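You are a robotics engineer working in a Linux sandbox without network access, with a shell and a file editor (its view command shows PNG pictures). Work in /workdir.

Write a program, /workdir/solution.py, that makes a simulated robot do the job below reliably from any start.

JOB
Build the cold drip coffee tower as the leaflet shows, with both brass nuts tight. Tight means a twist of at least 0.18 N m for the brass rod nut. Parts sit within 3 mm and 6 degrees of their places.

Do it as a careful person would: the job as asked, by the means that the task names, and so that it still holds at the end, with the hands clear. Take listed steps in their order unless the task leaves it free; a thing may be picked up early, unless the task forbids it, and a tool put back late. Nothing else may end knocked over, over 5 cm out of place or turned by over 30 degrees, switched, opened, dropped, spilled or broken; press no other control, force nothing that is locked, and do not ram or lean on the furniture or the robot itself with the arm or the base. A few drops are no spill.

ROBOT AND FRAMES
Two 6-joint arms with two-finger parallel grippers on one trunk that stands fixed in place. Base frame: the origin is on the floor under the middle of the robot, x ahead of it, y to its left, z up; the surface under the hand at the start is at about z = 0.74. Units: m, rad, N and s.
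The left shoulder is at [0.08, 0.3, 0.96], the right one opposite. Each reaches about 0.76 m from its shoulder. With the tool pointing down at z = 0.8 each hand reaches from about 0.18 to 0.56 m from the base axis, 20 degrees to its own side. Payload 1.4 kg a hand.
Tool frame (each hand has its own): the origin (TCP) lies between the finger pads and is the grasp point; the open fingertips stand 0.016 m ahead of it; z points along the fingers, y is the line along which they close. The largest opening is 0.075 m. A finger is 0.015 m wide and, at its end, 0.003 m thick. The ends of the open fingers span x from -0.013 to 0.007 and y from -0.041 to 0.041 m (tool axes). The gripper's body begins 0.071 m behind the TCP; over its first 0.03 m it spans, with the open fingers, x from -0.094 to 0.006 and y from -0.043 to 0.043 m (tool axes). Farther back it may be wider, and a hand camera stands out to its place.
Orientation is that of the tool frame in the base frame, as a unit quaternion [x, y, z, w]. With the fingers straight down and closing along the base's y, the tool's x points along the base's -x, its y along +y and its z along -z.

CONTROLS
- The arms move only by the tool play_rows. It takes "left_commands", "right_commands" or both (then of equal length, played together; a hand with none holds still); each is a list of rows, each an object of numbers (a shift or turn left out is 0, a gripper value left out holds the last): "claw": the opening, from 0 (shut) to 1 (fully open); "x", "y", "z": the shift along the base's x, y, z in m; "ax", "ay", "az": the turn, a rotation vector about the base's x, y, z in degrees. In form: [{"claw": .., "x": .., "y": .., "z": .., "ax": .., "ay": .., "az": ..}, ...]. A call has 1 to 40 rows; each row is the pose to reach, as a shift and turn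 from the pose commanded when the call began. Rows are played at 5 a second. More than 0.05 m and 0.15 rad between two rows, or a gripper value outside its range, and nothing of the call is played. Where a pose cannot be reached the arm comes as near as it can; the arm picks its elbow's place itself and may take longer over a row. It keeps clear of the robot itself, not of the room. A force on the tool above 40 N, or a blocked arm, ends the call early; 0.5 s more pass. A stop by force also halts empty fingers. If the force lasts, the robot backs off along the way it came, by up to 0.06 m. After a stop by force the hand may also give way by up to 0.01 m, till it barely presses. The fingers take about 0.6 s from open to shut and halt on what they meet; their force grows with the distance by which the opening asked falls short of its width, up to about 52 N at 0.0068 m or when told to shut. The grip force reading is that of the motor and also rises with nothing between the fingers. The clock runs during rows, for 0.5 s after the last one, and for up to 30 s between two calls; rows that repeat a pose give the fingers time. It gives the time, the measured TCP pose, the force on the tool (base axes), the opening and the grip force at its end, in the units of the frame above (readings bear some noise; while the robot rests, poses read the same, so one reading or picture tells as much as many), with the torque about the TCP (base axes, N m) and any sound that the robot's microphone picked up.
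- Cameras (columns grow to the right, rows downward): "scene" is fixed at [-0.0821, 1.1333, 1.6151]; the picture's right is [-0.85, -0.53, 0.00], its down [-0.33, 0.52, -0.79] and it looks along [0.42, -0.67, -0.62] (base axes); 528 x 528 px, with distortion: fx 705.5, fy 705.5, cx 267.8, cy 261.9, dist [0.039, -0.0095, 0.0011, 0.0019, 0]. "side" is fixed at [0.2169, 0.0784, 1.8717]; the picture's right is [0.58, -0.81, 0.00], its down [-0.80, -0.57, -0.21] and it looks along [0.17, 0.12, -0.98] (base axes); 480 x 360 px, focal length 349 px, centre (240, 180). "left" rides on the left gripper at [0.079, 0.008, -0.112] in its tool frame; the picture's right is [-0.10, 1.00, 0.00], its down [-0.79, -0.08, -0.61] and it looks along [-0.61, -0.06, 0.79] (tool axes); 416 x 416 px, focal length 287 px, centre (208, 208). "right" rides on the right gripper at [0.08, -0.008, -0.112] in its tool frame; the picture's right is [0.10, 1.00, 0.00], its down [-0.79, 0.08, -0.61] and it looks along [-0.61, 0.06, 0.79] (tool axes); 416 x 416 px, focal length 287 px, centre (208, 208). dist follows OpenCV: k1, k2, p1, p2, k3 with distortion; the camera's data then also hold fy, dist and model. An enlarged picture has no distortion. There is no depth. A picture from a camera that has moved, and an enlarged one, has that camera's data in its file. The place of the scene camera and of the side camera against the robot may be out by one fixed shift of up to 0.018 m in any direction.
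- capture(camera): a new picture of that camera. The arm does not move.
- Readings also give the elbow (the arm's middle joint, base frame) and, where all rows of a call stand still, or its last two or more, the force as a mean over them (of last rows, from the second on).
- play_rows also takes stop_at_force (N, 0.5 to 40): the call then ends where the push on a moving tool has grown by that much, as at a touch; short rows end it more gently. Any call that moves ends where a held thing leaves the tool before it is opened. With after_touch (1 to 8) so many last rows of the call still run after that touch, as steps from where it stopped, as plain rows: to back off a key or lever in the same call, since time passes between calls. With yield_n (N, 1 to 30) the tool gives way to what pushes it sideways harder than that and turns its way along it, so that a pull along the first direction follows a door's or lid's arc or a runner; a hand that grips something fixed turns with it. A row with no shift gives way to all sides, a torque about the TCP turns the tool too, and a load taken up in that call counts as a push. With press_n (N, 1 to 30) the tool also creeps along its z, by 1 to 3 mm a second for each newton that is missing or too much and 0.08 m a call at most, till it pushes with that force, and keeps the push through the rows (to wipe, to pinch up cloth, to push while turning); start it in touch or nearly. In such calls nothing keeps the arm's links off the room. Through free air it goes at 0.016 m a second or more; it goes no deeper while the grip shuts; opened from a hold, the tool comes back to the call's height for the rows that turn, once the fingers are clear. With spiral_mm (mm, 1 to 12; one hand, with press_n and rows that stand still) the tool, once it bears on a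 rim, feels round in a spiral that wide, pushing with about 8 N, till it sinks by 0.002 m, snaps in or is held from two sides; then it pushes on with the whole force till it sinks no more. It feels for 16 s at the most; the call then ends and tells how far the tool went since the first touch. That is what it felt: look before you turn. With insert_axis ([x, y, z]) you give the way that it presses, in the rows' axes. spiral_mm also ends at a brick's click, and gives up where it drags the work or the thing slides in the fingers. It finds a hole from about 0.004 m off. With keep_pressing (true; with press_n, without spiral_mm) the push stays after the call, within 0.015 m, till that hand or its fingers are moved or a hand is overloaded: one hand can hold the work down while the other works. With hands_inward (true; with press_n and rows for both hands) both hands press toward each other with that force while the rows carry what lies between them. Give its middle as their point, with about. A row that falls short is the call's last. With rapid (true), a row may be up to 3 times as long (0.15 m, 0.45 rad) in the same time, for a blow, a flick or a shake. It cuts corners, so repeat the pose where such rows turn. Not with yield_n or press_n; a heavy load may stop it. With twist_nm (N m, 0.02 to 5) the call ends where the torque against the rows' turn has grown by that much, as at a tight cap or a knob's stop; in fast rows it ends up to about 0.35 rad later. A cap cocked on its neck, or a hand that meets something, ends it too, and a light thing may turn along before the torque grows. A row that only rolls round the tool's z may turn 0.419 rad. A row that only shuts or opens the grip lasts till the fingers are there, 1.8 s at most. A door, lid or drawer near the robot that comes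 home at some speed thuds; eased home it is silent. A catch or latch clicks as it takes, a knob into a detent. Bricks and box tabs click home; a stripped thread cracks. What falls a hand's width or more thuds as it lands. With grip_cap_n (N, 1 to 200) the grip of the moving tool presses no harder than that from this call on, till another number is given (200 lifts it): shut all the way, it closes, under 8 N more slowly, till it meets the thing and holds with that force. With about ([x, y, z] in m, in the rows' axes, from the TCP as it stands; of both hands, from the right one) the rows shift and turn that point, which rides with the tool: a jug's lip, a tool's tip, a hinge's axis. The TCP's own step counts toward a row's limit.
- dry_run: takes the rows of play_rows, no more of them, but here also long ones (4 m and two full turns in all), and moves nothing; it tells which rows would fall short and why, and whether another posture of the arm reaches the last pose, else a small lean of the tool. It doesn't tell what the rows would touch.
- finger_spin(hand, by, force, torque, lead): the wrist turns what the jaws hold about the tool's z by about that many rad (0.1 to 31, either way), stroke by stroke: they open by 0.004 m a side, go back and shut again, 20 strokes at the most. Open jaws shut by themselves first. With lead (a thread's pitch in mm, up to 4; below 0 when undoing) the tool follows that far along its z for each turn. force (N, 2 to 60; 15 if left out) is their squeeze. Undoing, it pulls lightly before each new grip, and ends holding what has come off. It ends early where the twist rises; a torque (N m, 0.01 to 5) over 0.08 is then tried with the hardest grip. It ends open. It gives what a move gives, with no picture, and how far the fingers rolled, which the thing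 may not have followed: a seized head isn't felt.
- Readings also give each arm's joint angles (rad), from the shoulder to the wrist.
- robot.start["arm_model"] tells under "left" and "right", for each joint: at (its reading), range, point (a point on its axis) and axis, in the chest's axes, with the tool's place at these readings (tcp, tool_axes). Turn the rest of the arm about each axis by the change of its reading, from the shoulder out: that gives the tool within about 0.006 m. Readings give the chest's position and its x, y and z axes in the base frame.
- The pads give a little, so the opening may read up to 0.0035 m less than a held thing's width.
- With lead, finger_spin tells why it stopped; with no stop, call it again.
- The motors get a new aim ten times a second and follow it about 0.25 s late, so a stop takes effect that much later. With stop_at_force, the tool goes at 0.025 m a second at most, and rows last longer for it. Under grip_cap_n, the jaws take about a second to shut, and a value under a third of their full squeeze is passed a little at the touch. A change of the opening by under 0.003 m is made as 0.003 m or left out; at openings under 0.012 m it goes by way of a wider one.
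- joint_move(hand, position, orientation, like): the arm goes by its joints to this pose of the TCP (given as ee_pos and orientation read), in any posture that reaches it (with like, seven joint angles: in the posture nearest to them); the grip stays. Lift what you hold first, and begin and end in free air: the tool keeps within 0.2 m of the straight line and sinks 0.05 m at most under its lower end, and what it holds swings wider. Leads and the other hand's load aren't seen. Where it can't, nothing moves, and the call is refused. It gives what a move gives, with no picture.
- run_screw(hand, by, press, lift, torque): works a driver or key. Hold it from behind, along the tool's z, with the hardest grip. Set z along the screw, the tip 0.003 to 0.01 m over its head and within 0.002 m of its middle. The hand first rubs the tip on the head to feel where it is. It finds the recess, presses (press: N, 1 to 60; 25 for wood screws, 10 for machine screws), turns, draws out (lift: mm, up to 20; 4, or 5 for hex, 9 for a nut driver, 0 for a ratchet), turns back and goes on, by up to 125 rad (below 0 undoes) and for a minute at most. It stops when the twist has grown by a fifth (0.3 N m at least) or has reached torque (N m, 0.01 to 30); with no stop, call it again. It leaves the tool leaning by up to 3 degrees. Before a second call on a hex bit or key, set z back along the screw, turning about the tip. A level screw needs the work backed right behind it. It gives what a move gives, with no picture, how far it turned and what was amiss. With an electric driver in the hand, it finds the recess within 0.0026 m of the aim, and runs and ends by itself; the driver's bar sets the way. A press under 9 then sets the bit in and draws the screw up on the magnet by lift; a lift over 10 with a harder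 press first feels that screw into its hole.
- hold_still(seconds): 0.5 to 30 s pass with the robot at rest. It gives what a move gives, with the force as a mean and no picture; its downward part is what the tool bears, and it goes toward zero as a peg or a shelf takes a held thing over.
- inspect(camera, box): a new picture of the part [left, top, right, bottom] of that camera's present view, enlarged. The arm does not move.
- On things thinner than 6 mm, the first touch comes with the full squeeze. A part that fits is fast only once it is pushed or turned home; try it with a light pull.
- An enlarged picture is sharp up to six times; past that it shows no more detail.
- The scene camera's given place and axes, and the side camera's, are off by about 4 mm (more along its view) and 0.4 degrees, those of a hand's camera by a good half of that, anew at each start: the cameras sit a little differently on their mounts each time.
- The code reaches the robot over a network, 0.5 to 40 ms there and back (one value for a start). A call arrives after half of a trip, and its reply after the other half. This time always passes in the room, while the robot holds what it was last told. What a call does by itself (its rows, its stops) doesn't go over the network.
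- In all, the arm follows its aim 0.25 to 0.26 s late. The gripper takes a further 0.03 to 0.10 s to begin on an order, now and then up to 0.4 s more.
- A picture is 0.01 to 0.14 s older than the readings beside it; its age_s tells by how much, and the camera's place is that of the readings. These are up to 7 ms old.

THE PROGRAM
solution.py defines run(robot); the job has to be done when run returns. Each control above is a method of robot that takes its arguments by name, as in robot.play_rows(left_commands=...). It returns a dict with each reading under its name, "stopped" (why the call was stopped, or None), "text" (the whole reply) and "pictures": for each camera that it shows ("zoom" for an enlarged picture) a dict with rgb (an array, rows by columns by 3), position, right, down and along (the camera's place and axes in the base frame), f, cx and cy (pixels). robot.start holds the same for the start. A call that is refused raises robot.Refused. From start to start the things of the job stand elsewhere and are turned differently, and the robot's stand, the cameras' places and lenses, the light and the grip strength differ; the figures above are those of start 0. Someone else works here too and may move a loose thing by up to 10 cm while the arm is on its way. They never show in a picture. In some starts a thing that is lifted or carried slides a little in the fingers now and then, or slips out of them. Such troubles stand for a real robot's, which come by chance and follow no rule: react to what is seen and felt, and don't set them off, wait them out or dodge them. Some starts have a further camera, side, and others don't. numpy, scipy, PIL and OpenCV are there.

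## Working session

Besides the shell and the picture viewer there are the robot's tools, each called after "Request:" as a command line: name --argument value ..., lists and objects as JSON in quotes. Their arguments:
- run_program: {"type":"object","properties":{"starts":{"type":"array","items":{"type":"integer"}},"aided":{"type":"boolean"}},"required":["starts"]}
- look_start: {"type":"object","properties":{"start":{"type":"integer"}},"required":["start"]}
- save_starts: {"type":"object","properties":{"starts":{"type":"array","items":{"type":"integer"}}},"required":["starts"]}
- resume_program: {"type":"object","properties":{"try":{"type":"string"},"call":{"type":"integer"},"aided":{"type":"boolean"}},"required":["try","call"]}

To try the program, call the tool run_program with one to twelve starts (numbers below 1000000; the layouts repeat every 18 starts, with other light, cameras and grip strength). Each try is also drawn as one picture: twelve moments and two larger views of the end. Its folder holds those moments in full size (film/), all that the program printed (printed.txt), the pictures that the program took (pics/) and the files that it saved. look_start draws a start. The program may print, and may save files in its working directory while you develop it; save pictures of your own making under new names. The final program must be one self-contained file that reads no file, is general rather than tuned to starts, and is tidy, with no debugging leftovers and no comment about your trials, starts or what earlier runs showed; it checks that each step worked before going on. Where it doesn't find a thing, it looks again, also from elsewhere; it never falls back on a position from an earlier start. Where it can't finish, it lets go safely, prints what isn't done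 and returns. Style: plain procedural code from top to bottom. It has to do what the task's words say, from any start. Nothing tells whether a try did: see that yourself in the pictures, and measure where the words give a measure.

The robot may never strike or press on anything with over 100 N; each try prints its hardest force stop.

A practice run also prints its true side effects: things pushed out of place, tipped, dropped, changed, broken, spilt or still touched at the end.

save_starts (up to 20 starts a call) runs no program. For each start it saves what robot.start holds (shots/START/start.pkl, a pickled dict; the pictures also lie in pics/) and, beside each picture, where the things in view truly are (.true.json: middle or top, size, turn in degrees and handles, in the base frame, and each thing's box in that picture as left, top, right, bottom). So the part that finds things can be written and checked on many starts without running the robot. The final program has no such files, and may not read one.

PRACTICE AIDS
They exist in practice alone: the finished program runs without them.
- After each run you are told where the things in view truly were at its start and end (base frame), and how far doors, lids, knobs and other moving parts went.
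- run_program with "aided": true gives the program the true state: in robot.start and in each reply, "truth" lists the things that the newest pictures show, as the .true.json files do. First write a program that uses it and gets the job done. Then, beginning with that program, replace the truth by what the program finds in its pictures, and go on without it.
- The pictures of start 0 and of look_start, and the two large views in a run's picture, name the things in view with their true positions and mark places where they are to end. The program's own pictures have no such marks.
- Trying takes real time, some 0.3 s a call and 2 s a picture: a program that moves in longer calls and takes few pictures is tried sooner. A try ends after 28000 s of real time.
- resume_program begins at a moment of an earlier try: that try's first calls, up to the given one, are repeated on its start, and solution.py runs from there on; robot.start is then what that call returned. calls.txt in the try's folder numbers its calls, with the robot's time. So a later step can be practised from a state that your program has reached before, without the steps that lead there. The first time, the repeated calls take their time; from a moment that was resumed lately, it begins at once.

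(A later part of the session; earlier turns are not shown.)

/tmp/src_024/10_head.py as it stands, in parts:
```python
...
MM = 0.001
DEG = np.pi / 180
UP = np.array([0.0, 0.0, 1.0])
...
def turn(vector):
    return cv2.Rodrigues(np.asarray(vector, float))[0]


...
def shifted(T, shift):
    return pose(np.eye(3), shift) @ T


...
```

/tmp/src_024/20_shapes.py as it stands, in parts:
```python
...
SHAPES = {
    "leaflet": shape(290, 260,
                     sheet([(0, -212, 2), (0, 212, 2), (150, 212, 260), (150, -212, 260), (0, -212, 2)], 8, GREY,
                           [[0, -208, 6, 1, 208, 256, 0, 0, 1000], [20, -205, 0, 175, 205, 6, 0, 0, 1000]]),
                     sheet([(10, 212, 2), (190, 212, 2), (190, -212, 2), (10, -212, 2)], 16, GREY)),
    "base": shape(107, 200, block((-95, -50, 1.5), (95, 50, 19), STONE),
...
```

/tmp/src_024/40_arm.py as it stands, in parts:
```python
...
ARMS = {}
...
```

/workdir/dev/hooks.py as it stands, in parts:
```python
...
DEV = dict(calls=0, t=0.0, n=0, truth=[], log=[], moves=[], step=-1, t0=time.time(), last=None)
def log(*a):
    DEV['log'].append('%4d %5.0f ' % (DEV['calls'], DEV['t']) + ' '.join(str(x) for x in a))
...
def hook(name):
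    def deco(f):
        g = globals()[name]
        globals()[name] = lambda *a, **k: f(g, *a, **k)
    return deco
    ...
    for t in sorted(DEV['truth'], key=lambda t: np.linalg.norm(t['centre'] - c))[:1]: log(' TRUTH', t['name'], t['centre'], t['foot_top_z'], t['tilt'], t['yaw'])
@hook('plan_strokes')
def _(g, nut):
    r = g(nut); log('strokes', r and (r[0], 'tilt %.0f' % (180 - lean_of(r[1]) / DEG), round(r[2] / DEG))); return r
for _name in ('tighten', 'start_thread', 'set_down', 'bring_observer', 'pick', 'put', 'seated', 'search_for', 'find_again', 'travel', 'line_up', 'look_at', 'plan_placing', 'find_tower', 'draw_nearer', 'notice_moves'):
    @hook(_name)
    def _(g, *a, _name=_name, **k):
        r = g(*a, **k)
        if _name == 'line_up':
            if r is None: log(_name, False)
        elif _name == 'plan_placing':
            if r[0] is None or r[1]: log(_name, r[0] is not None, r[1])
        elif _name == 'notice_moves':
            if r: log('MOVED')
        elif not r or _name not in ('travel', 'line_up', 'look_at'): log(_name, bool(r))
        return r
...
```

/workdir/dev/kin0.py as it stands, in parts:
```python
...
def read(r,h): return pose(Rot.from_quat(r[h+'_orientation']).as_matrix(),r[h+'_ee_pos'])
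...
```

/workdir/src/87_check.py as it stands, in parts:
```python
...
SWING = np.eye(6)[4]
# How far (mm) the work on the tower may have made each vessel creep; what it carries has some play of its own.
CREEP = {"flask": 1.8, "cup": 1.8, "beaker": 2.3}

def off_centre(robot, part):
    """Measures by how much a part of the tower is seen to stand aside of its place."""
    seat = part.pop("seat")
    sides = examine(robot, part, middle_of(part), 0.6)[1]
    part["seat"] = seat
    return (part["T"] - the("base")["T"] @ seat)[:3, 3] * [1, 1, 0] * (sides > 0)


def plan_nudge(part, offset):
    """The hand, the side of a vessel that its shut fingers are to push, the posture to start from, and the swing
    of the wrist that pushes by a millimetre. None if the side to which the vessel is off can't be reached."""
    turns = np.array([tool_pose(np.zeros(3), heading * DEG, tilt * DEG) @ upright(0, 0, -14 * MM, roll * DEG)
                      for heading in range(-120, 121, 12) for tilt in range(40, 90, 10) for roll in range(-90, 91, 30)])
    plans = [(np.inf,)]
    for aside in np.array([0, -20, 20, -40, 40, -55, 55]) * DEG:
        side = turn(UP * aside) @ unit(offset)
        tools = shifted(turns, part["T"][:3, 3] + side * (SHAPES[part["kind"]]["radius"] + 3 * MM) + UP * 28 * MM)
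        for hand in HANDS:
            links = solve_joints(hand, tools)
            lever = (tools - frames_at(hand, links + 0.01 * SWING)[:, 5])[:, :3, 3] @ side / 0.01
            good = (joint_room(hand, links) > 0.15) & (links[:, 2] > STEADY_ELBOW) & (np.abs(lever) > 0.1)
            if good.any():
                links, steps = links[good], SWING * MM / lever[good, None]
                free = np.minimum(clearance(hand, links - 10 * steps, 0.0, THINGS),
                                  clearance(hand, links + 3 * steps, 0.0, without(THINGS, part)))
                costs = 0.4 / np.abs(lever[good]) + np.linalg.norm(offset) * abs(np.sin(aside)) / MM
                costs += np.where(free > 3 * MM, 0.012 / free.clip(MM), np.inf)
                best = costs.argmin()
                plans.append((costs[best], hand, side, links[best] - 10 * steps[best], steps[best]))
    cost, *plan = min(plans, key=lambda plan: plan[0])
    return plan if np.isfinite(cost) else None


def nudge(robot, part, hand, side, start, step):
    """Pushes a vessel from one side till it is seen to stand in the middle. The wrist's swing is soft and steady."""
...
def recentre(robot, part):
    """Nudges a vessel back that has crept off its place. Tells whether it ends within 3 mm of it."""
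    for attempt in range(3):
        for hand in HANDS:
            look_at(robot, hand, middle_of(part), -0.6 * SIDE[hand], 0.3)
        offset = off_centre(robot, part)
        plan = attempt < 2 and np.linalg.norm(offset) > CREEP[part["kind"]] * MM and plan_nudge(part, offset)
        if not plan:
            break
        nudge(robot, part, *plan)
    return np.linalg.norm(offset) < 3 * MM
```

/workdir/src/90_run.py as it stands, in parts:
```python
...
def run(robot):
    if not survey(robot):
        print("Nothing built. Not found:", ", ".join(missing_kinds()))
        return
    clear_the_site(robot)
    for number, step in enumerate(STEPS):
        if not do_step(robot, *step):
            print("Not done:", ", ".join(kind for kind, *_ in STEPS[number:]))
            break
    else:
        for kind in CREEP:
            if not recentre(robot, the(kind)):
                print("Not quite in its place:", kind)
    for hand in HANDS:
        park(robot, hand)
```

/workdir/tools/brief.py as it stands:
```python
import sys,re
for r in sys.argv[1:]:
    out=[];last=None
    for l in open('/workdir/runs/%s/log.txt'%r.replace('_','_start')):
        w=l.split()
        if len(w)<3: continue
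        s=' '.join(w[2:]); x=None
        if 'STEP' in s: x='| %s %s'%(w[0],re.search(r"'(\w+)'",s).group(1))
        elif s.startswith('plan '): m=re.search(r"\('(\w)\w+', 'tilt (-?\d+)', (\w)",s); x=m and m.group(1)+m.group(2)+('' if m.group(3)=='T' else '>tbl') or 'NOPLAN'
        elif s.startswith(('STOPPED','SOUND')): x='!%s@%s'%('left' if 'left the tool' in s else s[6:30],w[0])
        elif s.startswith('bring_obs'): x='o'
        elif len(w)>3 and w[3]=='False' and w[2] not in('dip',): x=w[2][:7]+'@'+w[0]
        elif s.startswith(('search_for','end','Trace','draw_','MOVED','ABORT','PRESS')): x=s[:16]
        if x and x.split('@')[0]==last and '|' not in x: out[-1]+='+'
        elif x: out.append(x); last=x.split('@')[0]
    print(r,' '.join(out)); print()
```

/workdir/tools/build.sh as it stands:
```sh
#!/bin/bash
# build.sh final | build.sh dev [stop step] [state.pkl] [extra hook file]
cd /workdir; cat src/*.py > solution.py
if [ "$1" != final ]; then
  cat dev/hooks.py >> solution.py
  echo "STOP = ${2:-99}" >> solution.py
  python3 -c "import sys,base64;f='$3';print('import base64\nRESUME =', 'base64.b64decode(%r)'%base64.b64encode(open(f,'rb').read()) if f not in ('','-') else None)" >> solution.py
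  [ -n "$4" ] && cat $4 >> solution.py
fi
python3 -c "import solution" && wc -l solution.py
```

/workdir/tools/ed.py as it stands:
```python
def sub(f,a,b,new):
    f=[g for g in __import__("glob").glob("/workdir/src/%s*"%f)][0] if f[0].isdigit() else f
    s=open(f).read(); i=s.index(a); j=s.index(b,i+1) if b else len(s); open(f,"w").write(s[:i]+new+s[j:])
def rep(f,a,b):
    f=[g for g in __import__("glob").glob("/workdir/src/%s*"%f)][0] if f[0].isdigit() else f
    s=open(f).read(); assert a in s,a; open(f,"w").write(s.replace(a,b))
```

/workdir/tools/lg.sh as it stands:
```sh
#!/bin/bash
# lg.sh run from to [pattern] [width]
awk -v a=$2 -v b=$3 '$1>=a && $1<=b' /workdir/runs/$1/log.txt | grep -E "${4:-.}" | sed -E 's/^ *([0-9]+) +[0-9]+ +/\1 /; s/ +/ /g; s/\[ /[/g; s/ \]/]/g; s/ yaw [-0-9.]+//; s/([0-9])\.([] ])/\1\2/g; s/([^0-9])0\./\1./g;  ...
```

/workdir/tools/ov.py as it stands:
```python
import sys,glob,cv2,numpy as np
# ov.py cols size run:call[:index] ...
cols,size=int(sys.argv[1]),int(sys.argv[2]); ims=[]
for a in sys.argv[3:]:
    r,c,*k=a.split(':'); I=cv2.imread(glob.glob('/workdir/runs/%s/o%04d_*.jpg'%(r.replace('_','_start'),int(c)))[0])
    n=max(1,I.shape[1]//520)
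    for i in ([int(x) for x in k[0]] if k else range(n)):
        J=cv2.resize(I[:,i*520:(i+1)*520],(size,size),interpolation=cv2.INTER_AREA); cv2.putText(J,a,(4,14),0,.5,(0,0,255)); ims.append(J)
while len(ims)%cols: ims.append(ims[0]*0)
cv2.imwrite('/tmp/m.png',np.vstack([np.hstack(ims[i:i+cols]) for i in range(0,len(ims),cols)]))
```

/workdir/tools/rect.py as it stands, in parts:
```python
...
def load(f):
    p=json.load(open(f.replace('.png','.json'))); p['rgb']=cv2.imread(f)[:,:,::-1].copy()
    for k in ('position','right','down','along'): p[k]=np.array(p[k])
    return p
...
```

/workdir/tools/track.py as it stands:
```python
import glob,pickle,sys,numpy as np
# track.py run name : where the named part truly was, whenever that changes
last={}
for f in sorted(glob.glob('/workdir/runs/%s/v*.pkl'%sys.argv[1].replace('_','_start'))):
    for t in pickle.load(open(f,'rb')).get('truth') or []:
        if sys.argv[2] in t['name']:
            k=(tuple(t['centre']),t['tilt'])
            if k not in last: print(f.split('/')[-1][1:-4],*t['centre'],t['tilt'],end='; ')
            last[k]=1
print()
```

```bash
cd /workdir; python3 - <<'E'
exec(open('/workdir/tools/ed.py').read())
sub('87','# How far (mm) the work','def off_centre','''# For each vessel: how far the work on the tower may have made it creep (what it carries has some play
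# of its own), and how high over its foot it is nudged back (mm).
NUDGES = {"flask": (1.8, 35), "cup": (1.8, 35), "beaker": (2.3, 20)}


''')
rep('87','''        tools = shifted(turns, part["T"][:3, 3] + side * (SHAPES[part["kind"]]["radius"] + 3 * MM) + UP * 28 * MM)''','''        tools = shifted(turns, centre + side * (SHAPES[part["kind"]]["radius"] + 3 * MM))''')
rep('87','''    plans = [(np.inf,)]
''','''    centre, plans = part["T"][:3, 3] + UP * NUDGES[part["kind"]][1] * MM, [(np.inf,)]
''')
rep('87','free > 3 * MM','free > 5 * MM')
rep('87','CREEP[part["kind"]] * MM','NUDGES[part["kind"]][0] * MM')
rep('90','in CREEP','in NUDGES')
rep('/workdir/dev/hooks.py','330 *','520 *')
rep('/workdir/dev/hooks.py',"@hook('plan_strokes')","""@hook('off_centre')
def _(g, robot, part):
    n = len(DEV['log']); r = g(robot, part); sides = DEV['log'][-1].split()[4]; del DEV['log'][n:]
    T = {t['name'].split()[-1]: t['centre'][:2] for t in DEV['truth']}
    log(' OFF', part['kind'], sides, r[:2] / MM, 'true', T.get(part['kind']), T.get('mat'), 'lag', [round(1e3 * (a['aim'] - a['gears'])[4]) for a in ARMS.values()]); return r
@hook('nudge')
def _(g, robot, part, hand, side, start, step):
    log('NUDGE', part['kind'], hand, round(np.arctan2(side[1], side[0]) / DEG), start, '%.4f' % step[4]); g(robot, part, hand, side, start, step)
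@hook('recentre')
def _(g, robot, part):
    DEV['limit'] = DEV['calls'] + 500; return g(robot, part)
@hook('plan_strokes')""")
rep('/workdir/dev/hooks.py',"'draw_nearer', 'notice_moves')","'draw_nearer', 'notice_moves', 'withdraw')")
rep('/workdir/dev/hooks.py',"('travel', 'line_up', 'look_at')","('travel', 'line_up', 'look_at', 'withdraw')")
rep('/workdir/tools/brief.py',"'PRESS')","'PRESS','NUDGE')")
E
cat > dev/x_nudge.py <<'E'
BIAS = [np.zeros(3)]
@hook('off_centre')
def _(g, robot, part): return g(robot, part) + BIAS[0]
@hook('recentre')
def _(g, robot, part):
    kind = part['kind']; DEV['limit'] = DEV['calls'] + 500
    if kind == 'beaker':
        plan = plan_nudge(part, turn(UP * np.random.uniform(80, 120) * DEG * np.random.choice([-1, 1]))[:, 0] * 3 * MM)
        if plan:
            BIAS[0] = plan[1] * 3.3 * MM; nudge(robot, part, *plan); BIAS[0] = np.zeros(3)
    else: NUDGES[kind] = (1.0, NUDGES[kind][1])
    return g(robot, part)
E
tools/build.sh dev 99 - dev/x_nudge.py
```

```text
2453 solution.py
```

Request:
run_program --starts '[61,64,65,66,67,68,69,70]' --aided true

```text
start 61: the program ran to its end; ended at 2321 s after 1436 calls; force stops 0; side effects: none; picture: runs/025_start61/film.png
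truly, at the start (base frame, m): cork mat middle [0.333, 0.036, 0.744], turned 135.0 degrees; red banded beaker middle [0.565, -0.21, 0.772], turned -136.0 degrees; long wooden spindle middle [0.618, 0.155, 0.784], turned -21.0 degrees; short wooden spindle middle [0.623, 0.468, 0.771], turned 143.0 degrees; wooden yoke middle [0.575, 0.326, 0.745], turned -60.0 degrees; long wooden spindle middle [0.625, 0.051, 0.784], turned 128.0 degrees; short wooden spindle middle [0.641, -0.368, 0.771], turned 137.0 degrees; wooden yoke middle [0.363, -0.107, 0.745], turned -42.0 degrees; green banded grounds cup middle [0.329, 0.32, 0.768], turned -85.0 degrees; blue banded water flask middle [0.351, 0.15, 0.783], turned 5.0 degrees; steel stem sieve middle [0.6, -0.081, 0.761], turned -40.0 degrees; white drip spreader middle [0.467, -0.24, 0.747], turned -5.0 degrees; blue drip valve middle [0.574, -0.306, 0.792], turned 47.0 degrees; wooden flask lid middle [0.421, 0.252, 0.747], turned -177.0 degrees; brass rod nut middle [0.386, 0.431, 0.748], turned 43.0 degrees; brass rod nut middle [0.306, -0.255, 0.748], turned -43.0 degrees
truly, at the end (base frame, m): cork mat middle [0.504, 0.111, 0.764], turned 177.0 degrees; red banded beaker middle [0.505, 0.11, 0.801], turned -122.0 degrees; long wooden spindle middle [0.503, 0.179, 0.804], turned 2.0 degrees; short wooden spindle middle [0.503, 0.179, 0.889], turned 101.0 degrees; wooden yoke middle [0.503, 0.109, 0.925], turned -89.0 degrees; long wooden spindle middle [0.505, 0.04, 0.804], turned 130.0 degrees; short wooden spindle middle [0.504, 0.039, 0.889], turned -166.0 degrees; wooden yoke middle [0.504, 0.109, 0.853], turned -89.0 degrees; green banded grounds cup middle [0.504, 0.108, 0.87], turned -174.0 degrees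; blue banded water flask middle [0.502, 0.109, 0.957], turned 7.0 degrees; steel stem sieve middle [0.504, 0.107, 0.867], turned -27.0 degrees; white drip spreader middle [0.504, 0.107, 0.899], turned 33.0 degrees; blue drip valve middle [0.503, 0.109, 0.97], turned 93.0 degrees; wooden flask lid middle [0.502, 0.109, 1.001], turned 168.0 degrees; brass rod nut middle [0.503, 0.18, 0.938], turned 15.0 degrees; brass rod nut middle [0.505, 0.04, 0.938], turned -5.0 degrees
step 15 1436  2321 end real 3518 cpu 413 mem 330

start 64: the program ran to its end; ended at 2788 s after 1760 calls; force stops 0; side effects: none; picture: runs/025_start64/film.png
truly, at the start (base frame, m): cork mat middle [0.429, 0.227, 0.744], turned -28.0 degrees; red banded beaker middle [0.471, -0.355, 0.772], turned -177.0 degrees; long wooden spindle middle [0.339, 0.209, 0.784], turned -72.0 degrees; short wooden spindle middle [0.731, 0.478, 0.771], turned 123.0 degrees; wooden yoke middle [0.401, 0.365, 0.745], turned 169.0 degrees; long wooden spindle middle [0.632, -0.221, 0.784], turned 152.0 degrees; short wooden spindle middle [0.312, -0.351, 0.771], turned -60.0 degrees; wooden yoke middle [0.418, -0.15, 0.745], turned -88.0 degrees; green banded grounds cup middle [0.486, 0.5, 0.768], turned 156.0 degrees; blue banded water flask middle [0.693, 0.4, 0.783], turned 65.0 degrees; steel stem sieve middle [0.329, -0.201, 0.761], turned 83.0 degrees; white drip spreader middle [0.32, -0.096, 0.747], turned -4.0 degrees; blue drip valve middle [0.569, -0.194, 0.792], turned -82.0 degrees; wooden flask lid middle [0.33, 0.502, 0.747], turned -56.0 degrees; brass rod nut middle [0.28, 0.151, 0.748], turned -151.0 degrees; brass rod nut middle [0.325, 0.021, 0.748], turned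 40.0 degrees
truly, at the end (base frame, m): cork mat middle [0.454, 0.059, 0.764], turned -16.0 degrees; red banded beaker middle [0.455, 0.059, 0.801], turned -171.0 degrees; long wooden spindle middle [0.454, 0.13, 0.804], turned -83.0 degrees; short wooden spindle middle [0.454, 0.131, 0.889], turned 101.0 degrees; wooden yoke middle [0.453, 0.06, 0.853], turned 90.0 degrees; long wooden spindle middle [0.454, -0.01, 0.804], turned 149.0 degrees; short wooden spindle middle [0.454, -0.009, 0.889], turned -13.0 degrees; wooden yoke middle [0.453, 0.06, 0.925], turned -90.0 degrees; green banded grounds cup middle [0.455, 0.06, 0.87], turned 69.0 degrees; blue banded water flask middle [0.454, 0.059, 0.957], turned 11.0 degrees; steel stem sieve middle [0.454, 0.06, 0.867], turned 117.0 degrees; white drip spreader middle [0.454, 0.059, 0.899], turned 23.0 degrees; blue drip valve middle [0.455, 0.059, 0.97], turned -65.0 degrees; wooden flask lid middle [0.454, 0.06, 1.001], turned -128.0 degrees; brass rod nut middle [0.454, 0.13, 0.938], turned -104.0 degrees; brass rod nut middle [0.454, -0.01, 0.938], turned -23.0 degrees
step 15 1760  2788 end real 4252 cpu 651 mem 335

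start 65: the program ran to its end; ended at 2178 s after 1304 calls; force stops 0; side effects: none; picture: runs/025_start65/film.png
truly, at the start (base frame, m): cork mat middle [0.323, -0.055, 0.744], turned -15.0 degrees; red banded beaker middle [0.268, -0.459, 0.772], turned 13.0 degrees; long wooden spindle middle [0.579, 0.208, 0.784], turned 99.0 degrees; short wooden spindle middle [0.586, 0.01, 0.771], turned -17.0 degrees; wooden yoke middle [0.469, 0.251, 0.745], turned 82.0 degrees; long wooden spindle middle [0.363, -0.311, 0.784], turned 19.0 degrees; short wooden spindle middle [0.675, -0.41, 0.771], turned 13.0 degrees; wooden yoke middle [0.622, -0.288, 0.745], turned -54.0 degrees; green banded grounds cup middle [0.275, -0.205, 0.768], turned -45.0 degrees; blue banded water flask middle [0.481, 0.075, 0.783], turned -113.0 degrees; steel stem sieve middle [0.438, -0.29, 0.761], turned -28.0 degrees; white drip spreader middle [0.405, -0.492, 0.747], turned 155.0 degrees; blue drip valve middle [0.519, -0.492, 0.792], turned 43.0 degrees; wooden flask lid middle [0.367, 0.39, 0.747], turned -123.0 degrees; brass rod nut middle [0.279, 0.132, 0.748], turned 47.0 degrees; brass rod nut middle [0.395, 0.111, 0.748], turned -68.0 degrees
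truly, at the end (base frame, m): cork mat middle [0.454, -0.091, 0.764], turned -58.0 degrees; red banded beaker middle [0.455, -0.089, 0.801], turned 72.0 degrees; long wooden spindle middle [0.453, -0.02, 0.804], turned 77.0 degrees; short wooden spindle middle [0.453, -0.02, 0.889], turned 7.0 degrees; wooden yoke middle [0.453, -0.09, 0.925], turned 90.0 degrees; long wooden spindle middle [0.454, -0.16, 0.804], turned 44.0 degrees; short wooden spindle middle [0.454, -0.161, 0.889], turned 42.0 degrees; wooden yoke middle [0.453, -0.09, 0.853], turned 90.0 degrees; green banded grounds cup middle [0.454, -0.089, 0.87], turned 13.0 degrees; blue banded water flask middle [0.452, -0.09, 0.957], turned -124.0 degrees; steel stem sieve middle [0.453, -0.09, 0.867], turned -7.0 degrees; white drip spreader middle [0.453, -0.09, 0.899], turned -146.0 degrees; blue drip valve middle [0.454, -0.089, 0.97], turned 90.0 degrees; wooden flask lid middle [0.453, -0.09, 1.001], turned 153.0 degrees; brass rod nut middle [0.453, -0.02, 0.938], turned 28.0 degrees; brass rod nut middle [0.455, -0.16, 0.938], turned -99.0 degrees
step 15 1304  2178 end real 3237 cpu 379 mem 342

start 66: the program ran to its end; ended at 411 s after 197 calls; force stops 0; side effects: none; picture: runs/025_start66/film.png
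truly, at the start (base frame, m): cork mat middle [0.58, -0.062, 0.744], turned -151.0 degrees; red banded beaker middle [0.541, -0.534, 0.772], turned 66.0 degrees; long wooden spindle middle [0.332, 0.265, 0.784], turned -89.0 degrees; short wooden spindle middle [0.358, 0.168, 0.771], turned -119.0 degrees; wooden yoke middle [0.516, 0.179, 0.745], turned 103.0 degrees; long wooden spindle middle [0.575, -0.163, 0.784], turned 37.0 degrees; short wooden spindle middle [0.298, -0.285, 0.771], turned -162.0 degrees; wooden yoke middle [0.423, -0.245, 0.745], turned -103.0 degrees; green banded grounds cup middle [0.442, 0.33, 0.768], turned -71.0 degrees; blue banded water flask middle [0.7, 0.225, 0.783], turned 103.0 degrees; steel stem sieve middle [0.256, -0.175, 0.761], turned -64.0 degrees; white drip spreader middle [0.548, -0.259, 0.747], turned 69.0 degrees; blue drip valve middle [0.578, -0.362, 0.792], turned 73.0 degrees; wooden flask lid middle [0.566, 0.368, 0.747], turned 20.0 degrees; brass rod nut middle [0.308, -0.06, 0.748], turned 9.0 degrees; brass rod nut middle [0.303, 0.113, 0.748], turned 117.0 degrees
truly, at the end (base frame, m): cork mat middle [0.455, -0.04, 0.764], turned 178.0 degrees; red banded beaker middle [0.541, -0.534, 0.772], turned 66.0 degrees; long wooden spindle middle [0.332, 0.265, 0.784], turned -89.0 degrees; short wooden spindle middle [0.358, 0.168, 0.771], turned -119.0 degrees; wooden yoke middle [0.516, 0.179, 0.745], turned 103.0 degrees; long wooden spindle middle [0.575, -0.163, 0.784], turned 37.0 degrees; short wooden spindle middle [0.298, -0.285, 0.771], turned -162.0 degrees; wooden yoke middle [0.423, -0.245, 0.745], turned -103.0 degrees; green banded grounds cup middle [0.442, 0.33, 0.768], turned -71.0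 degrees; blue banded water flask middle [0.7, 0.225, 0.783], turned 103.0 degrees; steel stem sieve middle [0.256, -0.175, 0.761], turned -64.0 degrees; white drip spreader middle [0.548, -0.259, 0.747], turned 69.0 degrees; blue drip valve middle [0.578, -0.362, 0.792], turned 73.0 degrees; wooden flask lid middle [0.566, 0.368, 0.747], turned 20.0 degrees; brass rod nut middle [0.308, -0.06, 0.748], turned 9.0 degrees; brass rod nut middle [0.303, 0.113, 0.748], turned 117.0 degrees
Not done: mat, beaker, long, long, yoke, cup, sieve, spreader, short, short, yoke, nut, nut, flask, valve, lid
step 0  197   411 end real 524 cpu 133 mem 399

start 67: the program ran to its end; ended at 2699 s after 1662 calls; force stops 0; side effects: none; picture: runs/025_start67/film.png
truly, at the start (base frame, m): cork mat middle [0.337, 0.055, 0.744], turned 102.0 degrees; red banded beaker middle [0.396, -0.216, 0.772], turned 11.0 degrees; long wooden spindle middle [0.607, 0.333, 0.784], turned -41.0 degrees; short wooden spindle middle [0.585, 0.27, 0.771], turned 85.0 degrees; wooden yoke middle [0.376, 0.338, 0.745], turned 111.0 degrees; long wooden spindle middle [0.733, -0.379, 0.784], turned -98.0 degrees; short wooden spindle middle [0.632, -0.189, 0.771], turned -105.0 degrees; wooden yoke middle [0.493, -0.35, 0.745], turned -91.0 degrees; green banded grounds cup middle [0.418, 0.155, 0.768], turned -20.0 degrees; blue banded water flask middle [0.516, 0.349, 0.783], turned 132.0 degrees; steel stem sieve middle [0.612, -0.042, 0.761], turned 11.0 degrees; white drip spreader middle [0.387, -0.482, 0.747], turned 136.0 degrees; blue drip valve middle [0.347, -0.371, 0.792], turned 46.0 degrees; wooden flask lid middle [0.612, 0.495, 0.747], turned -73.0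 degrees; brass rod nut middle [0.315, 0.175, 0.748], turned -150.0 degrees; brass rod nut middle [0.413, -0.078, 0.748], turned -99.0 degrees
truly, at the end (base frame, m): cork mat middle [0.506, 0.011, 0.764], turned 46.0 degrees; red banded beaker middle [0.508, 0.011, 0.801], turned 0.0 degrees; long wooden spindle middle [0.507, 0.08, 0.804], turned -63.0 degrees; short wooden spindle middle [0.507, 0.08, 0.889], turned 66.0 degrees; wooden yoke middle [0.505, 0.01, 0.853], turned 89.0 degrees; long wooden spindle middle [0.505, -0.06, 0.804], turned -65.0 degrees; short wooden spindle middle [0.504, -0.059, 0.889], turned -93.0 degrees; wooden yoke middle [0.506, 0.01, 0.925], turned -91.0 degrees; green banded grounds cup middle [0.506, 0.009, 0.87], turned -76.0 degrees; blue banded water flask middle [0.505, 0.011, 0.957], turned 90.0 degrees; steel stem sieve middle [0.506, 0.009, 0.867], turned -2.0 degrees; white drip spreader middle [0.507, 0.009, 0.899], turned -160.0 degrees; blue drip valve middle [0.507, 0.01, 0.97], turned 76.0 degrees; wooden flask lid middle [0.506, 0.01, 1.001], turned -123.0 degrees; brass rod nut middle [0.507, 0.08, 0.938], turned -161.0 degrees; brass rod nut middle [0.505, -0.06, 0.938], turned -100.0 degrees
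step 15 1662  2699 end real 3879 cpu 466 mem 335

start 68: the program ran to its end; ended at 2563 s after 1607 calls; force stops 0; side effects: none; picture: runs/025_start68/film.png
truly, at the start (base frame, m): cork mat middle [0.362, 0.116, 0.744], turned 126.0 degrees; red banded beaker middle [0.589, -0.051, 0.772], turned -153.0 degrees; long wooden spindle middle [0.369, 0.337, 0.784], turned -155.0 degrees; short wooden spindle middle [0.464, 0.357, 0.771], turned 17.0 degrees; wooden yoke middle [0.5, 0.203, 0.745], turned -83.0 degrees; long wooden spindle middle [0.346, -0.295, 0.784], turned 2.0 degrees; short wooden spindle middle [0.433, -0.324, 0.771], turned -67.0 degrees; wooden yoke middle [0.487, -0.472, 0.745], turned -103.0 degrees; green banded grounds cup middle [0.344, 0.24, 0.768], turned -160.0 degrees; blue banded water flask middle [0.614, 0.25, 0.783], turned -153.0 degrees; steel stem sieve middle [0.461, -0.222, 0.761], turned -111.0 degrees; white drip spreader middle [0.292, -0.217, 0.747], turned -77.0 degrees; blue drip valve middle [0.514, -0.292, 0.792], turned 5.0 degrees; wooden flask lid middle [0.58, 0.043, 0.747], turned -32.0 degrees; brass rod nut middle [0.386, -0.239, 0.748], turned -132.0 degrees; brass rod nut middle [0.543, -0.234, 0.748], turned -35.0 degrees
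truly, at the end (base frame, m): cork mat middle [0.455, -0.041, 0.764], turned 71.0 degrees; red banded beaker middle [0.456, -0.041, 0.801], turned 164.0 degrees; long wooden spindle middle [0.455, 0.03, 0.804], turned -163.0 degrees; short wooden spindle middle [0.455, 0.03, 0.889], turned -19.0 degrees; wooden yoke middle [0.454, -0.04, 0.853], turned -90.0 degrees; long wooden spindle middle [0.454, -0.11, 0.804], turned 19.0 degrees; short wooden spindle middle [0.454, -0.11, 0.889], turned -43.0 degrees; wooden yoke middle [0.454, -0.04, 0.925], turned -91.0 degrees; green banded grounds cup middle [0.455, -0.04, 0.87], turned 141.0 degrees; blue banded water flask middle [0.455, -0.041, 0.957], turned 170.0 degrees; steel stem sieve middle [0.455, -0.041, 0.867], turned -93.0 degrees; white drip spreader middle [0.455, -0.041, 0.899], turned -53.0 degrees; blue drip valve middle [0.456, -0.04, 0.97], turned 42.0 degrees; wooden flask lid middle [0.455, -0.041, 1.001], turned -45.0 degrees; brass rod nut middle [0.454, -0.11, 0.938], turned -114.0 degrees; brass rod nut middle [0.455, 0.03, 0.938], turned 35.0 degrees
step 15 1607  2563 end real 4012 cpu 565 mem 351

start 69: the program ran to its end; ended at 1877 s after 1257 calls; force stops 0; side effects: none; picture: runs/025_start69/film.png
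truly, at the start (base frame, m): cork mat middle [0.77, 0.404, 0.744], turned -161.0 degrees; red banded beaker middle [0.677, -0.449, 0.772], turned -125.0 degrees; long wooden spindle middle [0.709, 0.175, 0.784], turned 0.0 degrees; short wooden spindle middle [0.535, 0.412, 0.771], turned 174.0 degrees; wooden yoke middle [0.593, 0.262, 0.745], turned 94.0 degrees; long wooden spindle middle [0.535, -0.334, 0.784], turned 172.0 degrees; short wooden spindle middle [0.46, -0.352, 0.771], turned 43.0 degrees; wooden yoke middle [0.643, -0.205, 0.745], turned 75.0 degrees; green banded grounds cup middle [0.485, -0.043, 0.768], turned -122.0 degrees; blue banded water flask middle [0.476, 0.093, 0.783], turned -175.0 degrees; steel stem sieve middle [0.472, -0.163, 0.761], turned -13.0 degrees; white drip spreader middle [0.473, -0.249, 0.747], turned 142.0 degrees; blue drip valve middle [0.567, -0.453, 0.792], turned 54.0 degrees; wooden flask lid middle [0.455, 0.281, 0.747], turned -123.0 degrees; brass rod nut middle [0.715, 0.119, 0.748], turned 5.0 degrees; brass rod nut middle [0.469, 0.168, 0.748], turned 84.0 degrees
truly, at the end (base frame, m): cork mat middle [0.6, 0.012, 0.764], turned -162.0 degrees; red banded beaker middle [0.597, 0.01, 0.801], turned -112.0 degrees; long wooden spindle middle [0.602, 0.083, 0.804], turned -10.0 degrees; short wooden spindle middle [0.602, 0.082, 0.889], turned 134.0 degrees; wooden yoke middle [0.6, 0.012, 0.853], turned 89.0 degrees; long wooden spindle middle [0.599, -0.058, 0.804], turned -171.0 degrees; short wooden spindle middle [0.599, -0.058, 0.889], turned 78.0 degrees; wooden yoke middle [0.601, 0.011, 0.925], turned 88.0 degrees; green banded grounds cup middle [0.6, 0.012, 0.87], turned -93.0 degrees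; blue banded water flask middle [0.476, 0.093, 0.783], turned -175.0 degrees; steel stem sieve middle [0.599, 0.012, 0.867], turned 0.0 degrees; white drip spreader middle [0.6, 0.012, 0.899], turned 161.0 degrees; blue drip valve middle [0.567, -0.453, 0.792], turned 54.0 degrees; wooden flask lid middle [0.455, 0.281, 0.747], turned -123.0 degrees; brass rod nut middle [0.715, 0.119, 0.748], turned 5.0 degrees; brass rod nut middle [0.602, 0.082, 0.938], turned 44.0 degrees
step 11 1257  1877 end real 2802 cpu 273 mem 330

start 70: the program ran to its end; ended at 2394 s after 1442 calls; force stops 0; side effects: none; picture: runs/025_start70/film.png
truly, at the start (base frame, m): cork mat middle [0.311, -0.039, 0.744], turned 128.0 degrees; red banded beaker middle [0.339, -0.219, 0.772], turned -36.0 degrees; long wooden spindle middle [0.744, 0.217, 0.784], turned -127.0 degrees; short wooden spindle middle [0.556, 0.032, 0.771], turned -30.0 degrees; wooden yoke middle [0.517, 0.194, 0.745], turned 70.0 degrees; long wooden spindle middle [0.553, -0.059, 0.784], turned 128.0 degrees; short wooden spindle middle [0.514, -0.244, 0.771], turned -119.0 degrees; wooden yoke middle [0.33, -0.431, 0.745], turned -42.0 degrees; green banded grounds cup middle [0.356, 0.213, 0.768], turned 146.0 degrees; blue banded water flask middle [0.667, 0.203, 0.783], turned 145.0 degrees; steel stem sieve middle [0.468, -0.524, 0.761], turned -10.0 degrees; white drip spreader middle [0.668, -0.446, 0.747], turned 99.0 degrees; blue drip valve middle [0.525, -0.395, 0.792], turned -156.0 degrees; wooden flask lid middle [0.372, 0.065, 0.747], turned -2.0 degrees; brass rod nut middle [0.479, 0.058, 0.748], turned 167.0 degrees; brass rod nut middle [0.34, -0.141, 0.748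], turned 27.0 degrees
truly, at the end (base frame, m): cork mat middle [0.453, -0.09, 0.764], turned 81.0 degrees; red banded beaker middle [0.454, -0.09, 0.801], turned -57.0 degrees; long wooden spindle middle [0.454, -0.02, 0.804], turned -150.0 degrees; short wooden spindle middle [0.454, -0.02, 0.889], turned -45.0 degrees; wooden yoke middle [0.453, -0.09, 0.925], turned 90.0 degrees; long wooden spindle middle [0.454, -0.16, 0.804], turned 155.0 degrees; short wooden spindle middle [0.454, -0.16, 0.889], turned -103.0 degrees; wooden yoke middle [0.454, -0.09, 0.853], turned 90.0 degrees; green banded grounds cup middle [0.453, -0.09, 0.87], turned 87.0 degrees; blue banded water flask middle [0.453, -0.089, 0.957], turned 110.0 degrees; steel stem sieve middle [0.454, -0.091, 0.867], turned 51.0 degrees; white drip spreader middle [0.452, -0.09, 0.899], turned 118.0 degrees; blue drip valve middle [0.453, -0.09, 0.97], turned -114.0 degrees; wooden flask lid middle [0.453, -0.089, 1.001], turned -20.0 degrees; brass rod nut middle [0.454, -0.02, 0.938], turned 157.0 degrees; brass rod nut middle [0.454, -0.16, 0.938], turned 10.0 degrees
step 15 1442  2394 end real 3478 cpu 514 mem 342
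```

```bash
cd /workdir; python3 tools/brief.py 025_61 025_64 025_65 025_66 025_67 025_68 025_69 025_70 | sed 's/ o / /g'; tools/lg.sh 025_start66 75 135 'refit|seated|TRUTH|found|find|base|cal' 170
```

```text
025_61 | 76 mat l18 | 110 beaker r64 | 153 long l60 | 196 long r60 | 250 yoke l25 pick@266 l32 | 310 cup l18 | 360 sieve r48 o+ | 415 spreader l52 | 450 short l39 lower@478 | 505 short r44 o+ | 555 yoke l25 | 599 nut l25 | 830 nut l39 | 1087 flask l25 | 1127 valve r64 | 1186 lid l32 NUDGE beaker rig NUDGE beaker lef end real 3518 cp

025_64 | 75 mat l18 | 111 beaker r25 MOVED pick@117 r25 | 152 long r60 | 194 long r60 | 245 yoke l25 | 287 cup l25 | 326 sieve l25 | 363 spreader l25 | 399 short l60 | 450 short l60 | 503 yoke l32 | 551 nut l18 | 779 nut r25 | 987 flask l44 | 1039 valve r52 PRESS 7.6 7 [ 3. o+ seated@1107 l43 o++ seated@1173 l43 PRESS 1.7 6 [ 0. | 1250 lid l32 lower@1287 NUDGE flask righ travel@1459 look_at@1459 NUDGE cup right  NUDGE beaker lef NUDGE beaker rig travel@1650 NUDGE beaker rig end real 4252 cp

025_65 | 75 mat r18 | 110 beaker r11 | 144 long l60 | 191 long l60 | 241 yoke r32 | 286 cup l39 | 327 sieve r25 | 369 spreader r25 lower@398 | 419 short l44 | 475 short r44 | 519 yoke l39 | 573 nut r32 | 787 nut r25 | 990 flask r39 | 1028 valve r44 PRESS 9.6 8 [ 1. | 1078 lid l48 NUDGE beaker lef NUDGE beaker rig end real 3237 cp

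025_66 | 76 mat r32 o++ seated@129 l63 plan_pl@143 put@143 plan_pl@143 put@143 plan_pl@143 put@143 plan_pl@143 put@143 plan_pl@143 put@143 plan_pl@143 put@143 plan_pl@143 put@143 plan_pl@143 put@143 plan_pl@143 put@143 plan_pl@143 put@143 plan_pl@143 put@143 plan_pl@143 put@143 plan_pl@143 put@143 plan_pl@143 put@143 plan_pl@143 put@143 plan_pl@143 put@143 plan_pl@143 put@143 plan_pl@143 put@143 plan_pl@143 put@143 plan_pl@143 put@143 plan_pl@143 put@143 plan_pl@143 put@143 plan_pl@143 put@143 plan_pl@143 put@143 plan_pl@143 put@143 plan_pl@143 put@143 plan_pl@143 put@143 plan_pl@143 put@143 plan_pl@143 put@143 plan_pl@143 put@143 plan_pl@143 put@143 plan_pl@143 put@143 plan_pl@143 put@143 plan_pl@143 put@143 plan_pl@143 put@143 plan_pl@143 put@143 plan_pl@143 put@143 plan_pl@143 put@143 plan_pl@143 put@143 plan_pl@143 put@143 plan_pl@143 put@143 plan_pl@143 put@143 plan_pl@143 put@143 plan_pl@143 put@143 plan_pl@143 put@143 plan_pl@143 put@143 plan_pl@143 put@143 plan_pl@143 put@143 plan_pl@143 put@143 plan_pl@143 put@143 plan_pl@143 put@143 plan_pl@143 put@143 plan_pl@143 put@143 plan_pl@143 put@143 plan_pl@143 put@143 plan_pl@143 put@143 plan_pl@143 put@143 plan_pl@143 put@143 plan_pl@143 put@143 plan_pl@143 put@143 plan_pl@143 put@143 plan_pl@143 put@143 line_up@145 put@145 found@150 find_ag@150 found@170 find_ag@170 found@184 find_ag@184 found@197 find_ag@197 search_@197 end real 524 cpu

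025_67 | 75 mat r25 | 111 beaker r25 | 150 long l60 | 207 long r60 | 250 yoke l32 | 295 cup r39 | 333 sieve r39 o+ | 375 spreader r32 | 410 short l39 | 450 short r39 | 497 yoke r39 MOVED pick@504 r39 | 541 nut r48 | 784 nut r32 | 1000 flask l39 | 1069 valve l76 PRESS 8.9 8 [ 3. o+ seated@1132 l53 o++ seated@1220 l53 o++ seated@1282 l53 o++ seated@1337 l53 | 1391 lid l44 lower@1432 NUDGE beaker rig NUDGE beaker lef end real 3879 cp

025_68 | 77 mat r18 | 109 beaker r32 | 144 long r68 | 193 long l60 | 241 yoke l32 | 282 cup r39 | 335 sieve r25 o++ | 390 spreader l32 lower@421 | 457 short l32 | 506 short r32 | 551 yoke r25 | 597 nut r32 o++ start_t@648 o++ | 850 nut r25 | 1073 flask l39 | 1119 valve r44 PRESS 9.7 7 [ 1. | 1166 lid l44 NUDGE flask righ NUDGE cup left - NUDGE beaker lef NUDGE beaker rig end real 4012 cp

025_69 | 75 mat NOPLAN draw_nearer True l48 plan_pl@116 put@116 l48 | 162 beaker r56 | 216 long l60 | 269 long r60 | 310 yoke l48 | 363 cup l48 | 430 sieve l48 plan_pl@445 put@445 l48 | 524 spreader r52 | 566 short l48 | 627 short r56 o+ | 681 yoke r52 | 736 nut l48 start_t@793 o++ start_t@854 o++ start_t@910 start_t@934 put@935 l48 o+ ABORT end real 2802 cp

025_70 | 75 mat r18 | 115 beaker r18 | 155 long l60 | 211 long l60 | 277 yoke r25 | 321 cup r39 | 361 sieve r25 MOVED pick@367 r25 | 405 spreader r44 | 443 short l39 | 495 short r32 | 533 yoke l39 | 572 nut l32 | 791 nut r25 | 987 flask l44 | 1035 valve r44 | 1082 lid r32 NUDGE flask righ NUDGE flask righ NUDGE beaker lef travel@1258 look_at@1258 NUDGE beaker rig NUDGE beaker lef end real 3478 cp

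76 stock before [] leaf .65 base .86 yoke .96 yoke .93 long .97 long .96 shor 1.00 shor 1.00 lid .87 mat .96 spre .88 valv .89 flas .76 beak .81 cup .89 nut .94 nut .90 s
76 cal left [13.2 11.9 -12.2 13.2 6.6 56.4 1.9 1 -1.2 -1 -7.3 .1 1.9 .4 -2.1 3.6 4.6 .3 7.4 -11.5 34.4]
76 cal right [-2.2 18.5 -9.3 -28.6 -31.2 -22.8 -1.9 -1.2 2.4 -2.9 -17.4 -0 1.2 -.4 -2.1 1.7 7 -.1 13.7 10.4 49.8]
76 base (array([671.7, -56.2]), np.float64(-.8)) (array([461.2, -35.7]), np.float64(90.4)) ['scene', 'side']
76 ==== STEP 0 ('mat', 'base', 0, 20, 24, 24) real 310
81 refit mat 2 [-21.9 -126.1 0] lean [0 0] moved [-.1 -0 0 0 0 0] ri .97/1.0 [2.3 .9 -.8] sc .84/.7 [-0 .1 .1] si .98/.8 [-.1 -.1 .1]
83 refit mat 1 [-21.7 -126.5 0] lean [0 0] moved [.3 .2 0 0 0 0] ri .97/1.0 [3.2 .7 -.8]
97 refit mat 2 [3.2 -.5 44.6] lean [.3 -.7] moved [.2 1.7 -1.1 -.2 .9 0] le .92/.7 [-1 1.5 -.7] ri 1.00/.8 [1.8 1.7 -1.6] sc .97/.5 [-0 -.1 .1] si .78/.3 [-0 0 0]
107 refit mat 2 [1.2 -1.8 28.6] lean [-1.1 .5] moved [-.2 0 .1 .2 0 0] le .88/.7 [-.1 -.1 -1.3] ri .97/.8 [1.7 1.8 -1.5] sc .97/.4 [-0 -.1 .1] si .78/.3 [-.1 -0 0]
119 refit mat 2 [2.4 .8 22.2] lean [-2.7 -1.5] moved [-.8 2.3 2.2 2.7 1.6 -0] le 1.00/.6 [.3 -.8 -1.6] ri .96/.7 [1.5 1.8 -.8] sc .98/.5 [-.1 -.1 .1] si .87/.1 [-0 -0 .1]
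124 refit mat 2 [2.4 .8 22] lean [-3 -1.5] moved [-.8 2.5 2 3 1.6 0] le .98/.6 [1.1 -.9 -.7] ri .92/.7 [1.6 1.9 -.9] sc .92/.5 [-0 -.1 .1] si .70/.1 [-0 -0 .1]
129 refit mat 2 [2.5 .9 22] lean [-2.6 -1] moved [-1 2.5 2 2.6 1 0] le .88/.5 [.5 -2.7 -0] ri .94/.7 [1.6 2 -.9] sc .95/.5 [-0 -0 0] si .95/.2 [-.1 -0 0]
129 TRUTH cork mat [.454, -.038, .766] [.759, .773] 3 179.0
129 seated F
135 refit mat 2 [2.3 1 22] lean [-2.6 -1] moved [-.1 0 0 0 0 0] le 1.00/.6 [1.9 -.9 .6] sc .91/.6 [-.1 -0 .1] si .86/.1 [-.1 -0 .1]
```

```bash
cd /workdir && sed -i 's/^    print(r,.*/    print(r,re.sub(r"(plan_pl@\\d+ put@\\d+ )\\1+",r"\\1... "," ".join(out)).replace(" o "," ")); print()/' tools/brief.py; tools/lg.sh 025_start66 97 150 '.' 150 | uniq | grep -v -E 'plan_placing|put F|refit' | head -30; python3 tools/track.py 025_66 mat; python3 tools/ov.py 4 380 025_66:135 025_66:137 025_66:129:0
```

```text
103 poise T 6 [.4 -0 0 .5 -.1 -0] h 4.6 el 1.74
112 dip T 5 .3 dq [0 12 1 -5 -4 0] lag [-3 41 2 10 -8 7]
112 lower T 5 [.3 1.1 3.5 1 -.1 .1] F [-1.6, -.6, 5.8]
114 opening (.068,) .0681 .1
115 put T
120 bring_observer F
125 bring_observer F
129 TRUTH cork mat [.454, -.038, .766] [.759, .773] 3 179.0
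129 seated F
129 plan mat [460.1 -33.3 762] ('left', 'tilt 63', T) 26.8s
139 poise T 2 [-0 .7 0 -.1 .3 -.3] h 5.8 el 2.00
141 dip T 2 -1.1 dq [-1 14 0 0 -2 0] lag [3 25 1 6 13 -8]
142 opening (0, 20) .0599 17.6
143 pick T
145 line_up F
145 set_down T
150 found F [310.3 37.5 821] [.8 .7 0] .00
150 find_again F
0076_survey 0.58 -0.062 0.744 0; 0097_mat 0.456 -0.037 0.789 0; 0107_mat 0.457 -0.039 0.773 2; 0119_mat 0.454 -0.038 0.766 3; 0150_find 0.455 -0.04 0.764 0; 
```

View /tmp/m.png

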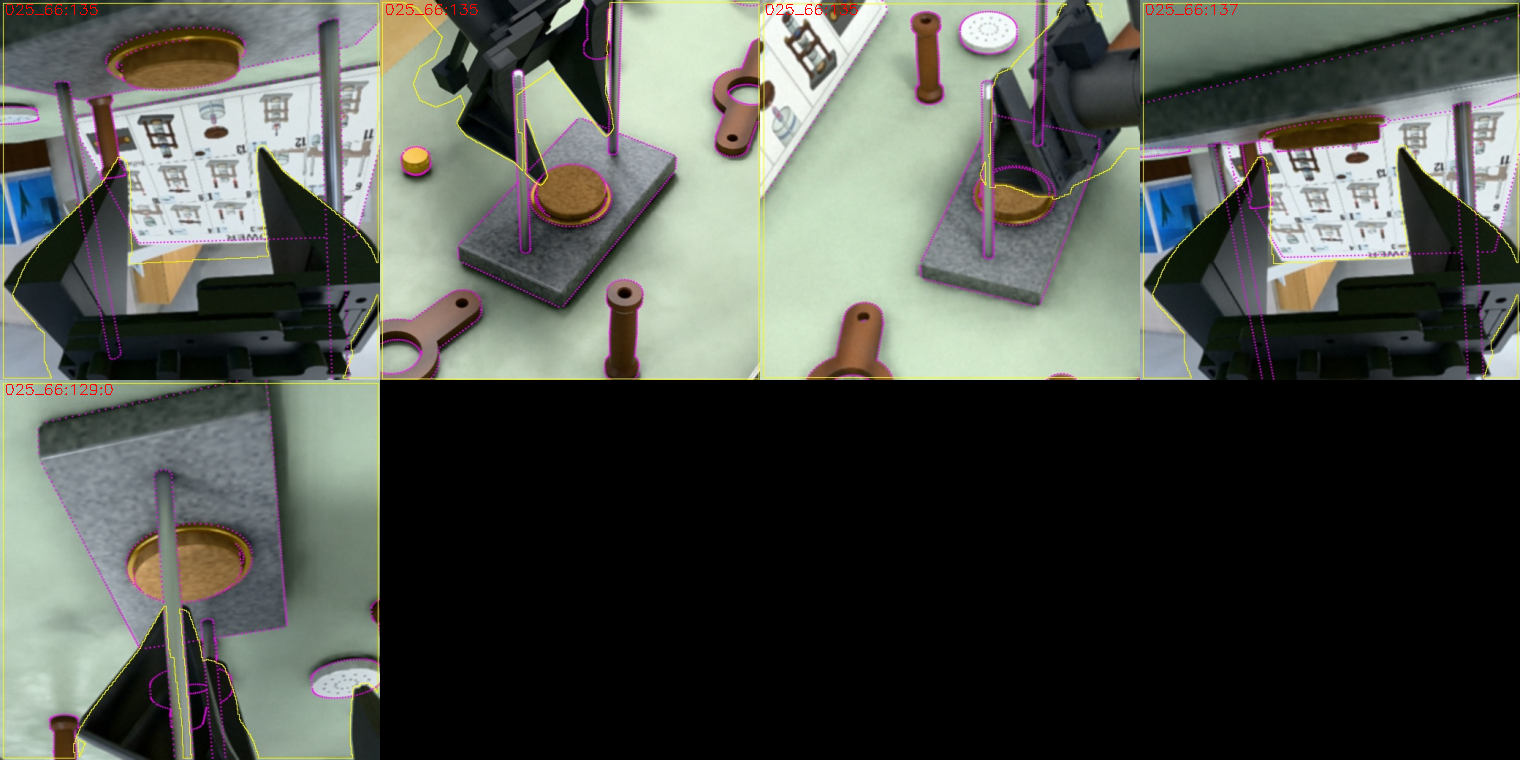

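```bash
cd /workdir && cat > tools/mv.py <<'E'
import pickle,numpy as np,sys
np.set_printoptions(precision=2,suppress=True,linewidth=200)
I=lambda x:(x*1e3).round().astype(int)
for m in pickle.load(open('/workdir/runs/%s/moves.pkl'%sys.argv[1].replace('_','_start'),'rb')):
    if int(sys.argv[2])<=m['call']<=int(sys.argv[3]): print(m['call'],m['hand'][0],len(m['path']),'q',m['q1'],'dq',I(m['q1']-m['q0']),'miss',I(m['q1']-m['path'][-1]),m['wrench'][:3])
E
python3 tools/mv.py 025_66 130 146; sed -n 142,147p runs/025_start66/calls.txt; tools/lg.sh 025_start66 137 137 refit 200;  tools/lg.sh 025_start66 143 145 'TEXT|SOUND|STOP|plan_placing T'; python3 tools/ov.py 4 380 025_66:107 025_66:119
```

```text
130 r 10 q [0.71 0.29 1.79 0.56 0.27 0.54] dq [  73 -352   83  281   42   76] miss [ 1 -4  0  1  7 11] [2.9, 0.9, -0.4]
131 r 21 q [-1.3  -0.45  1.95  1.4  -0.   -0.01] dq [-2015  -741   163   842  -269  -548] miss [ -3  -1   1   5   0 -11] [0.8, -1.3, 0.9]
132 l 27 q [-0.86  0.67  1.99 -0.5  -0.59 -0.32] dq [ -743    48   804 -1819 -1254 -1876] miss [ 2 -4 -2  3  5  2] [-1.4, 0.4, 2.4]
136 l 2 q [-0.87  0.76  2.   -0.58 -0.6  -0.32] dq [ -7  88  13 -84  -7  -3] miss [-2  7 -1  6  0  1] [-0.3, -0.8, 1.5]
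138 l 1 q [-0.86  0.78  2.   -0.63 -0.6  -0.32] dq [  8  23  -7 -52   0   0] miss [  4  -5   2 -12   0   0] [-1.5, 1.3, 2.5]
139 l 1 q [-0.86  0.78  2.   -0.62 -0.59 -0.32] dq [-1 -1  1 15 10  0] miss [-1 -1  1  0 -2  0] [-0.4, 1.0, 2.2]
143 l 5 q [-0.86  0.68  1.99 -0.5  -0.57 -0.33] dq [   4 -120   -7  116   -1    2] miss [  4   8  -8 -11  -2   2] [1.8, -2.8, -3.7]
145 l 28 q [-0.5   0.73  1.62  1.04  0.41 -1.2 ] dq [ 367   52 -375 1541  980 -878] miss [-4 -8  2 -5  0 -3] [-3.2, 1.2, 1.4]
142 308.8 s play_rows
143 310.9 s play_rows
144 318.4 s play_rows
145 320.3 s play_rows
146 327.3 s play_rows
147 329.0 s play_rows
137 refit mat 1 [.7 3.9 22] lean [-2.6 -1] moved [-2.8 -1.6 0 0 0 0] le 1.00/.5 [-2.2 -1.6 .4]
143 plan_placing T .02
```

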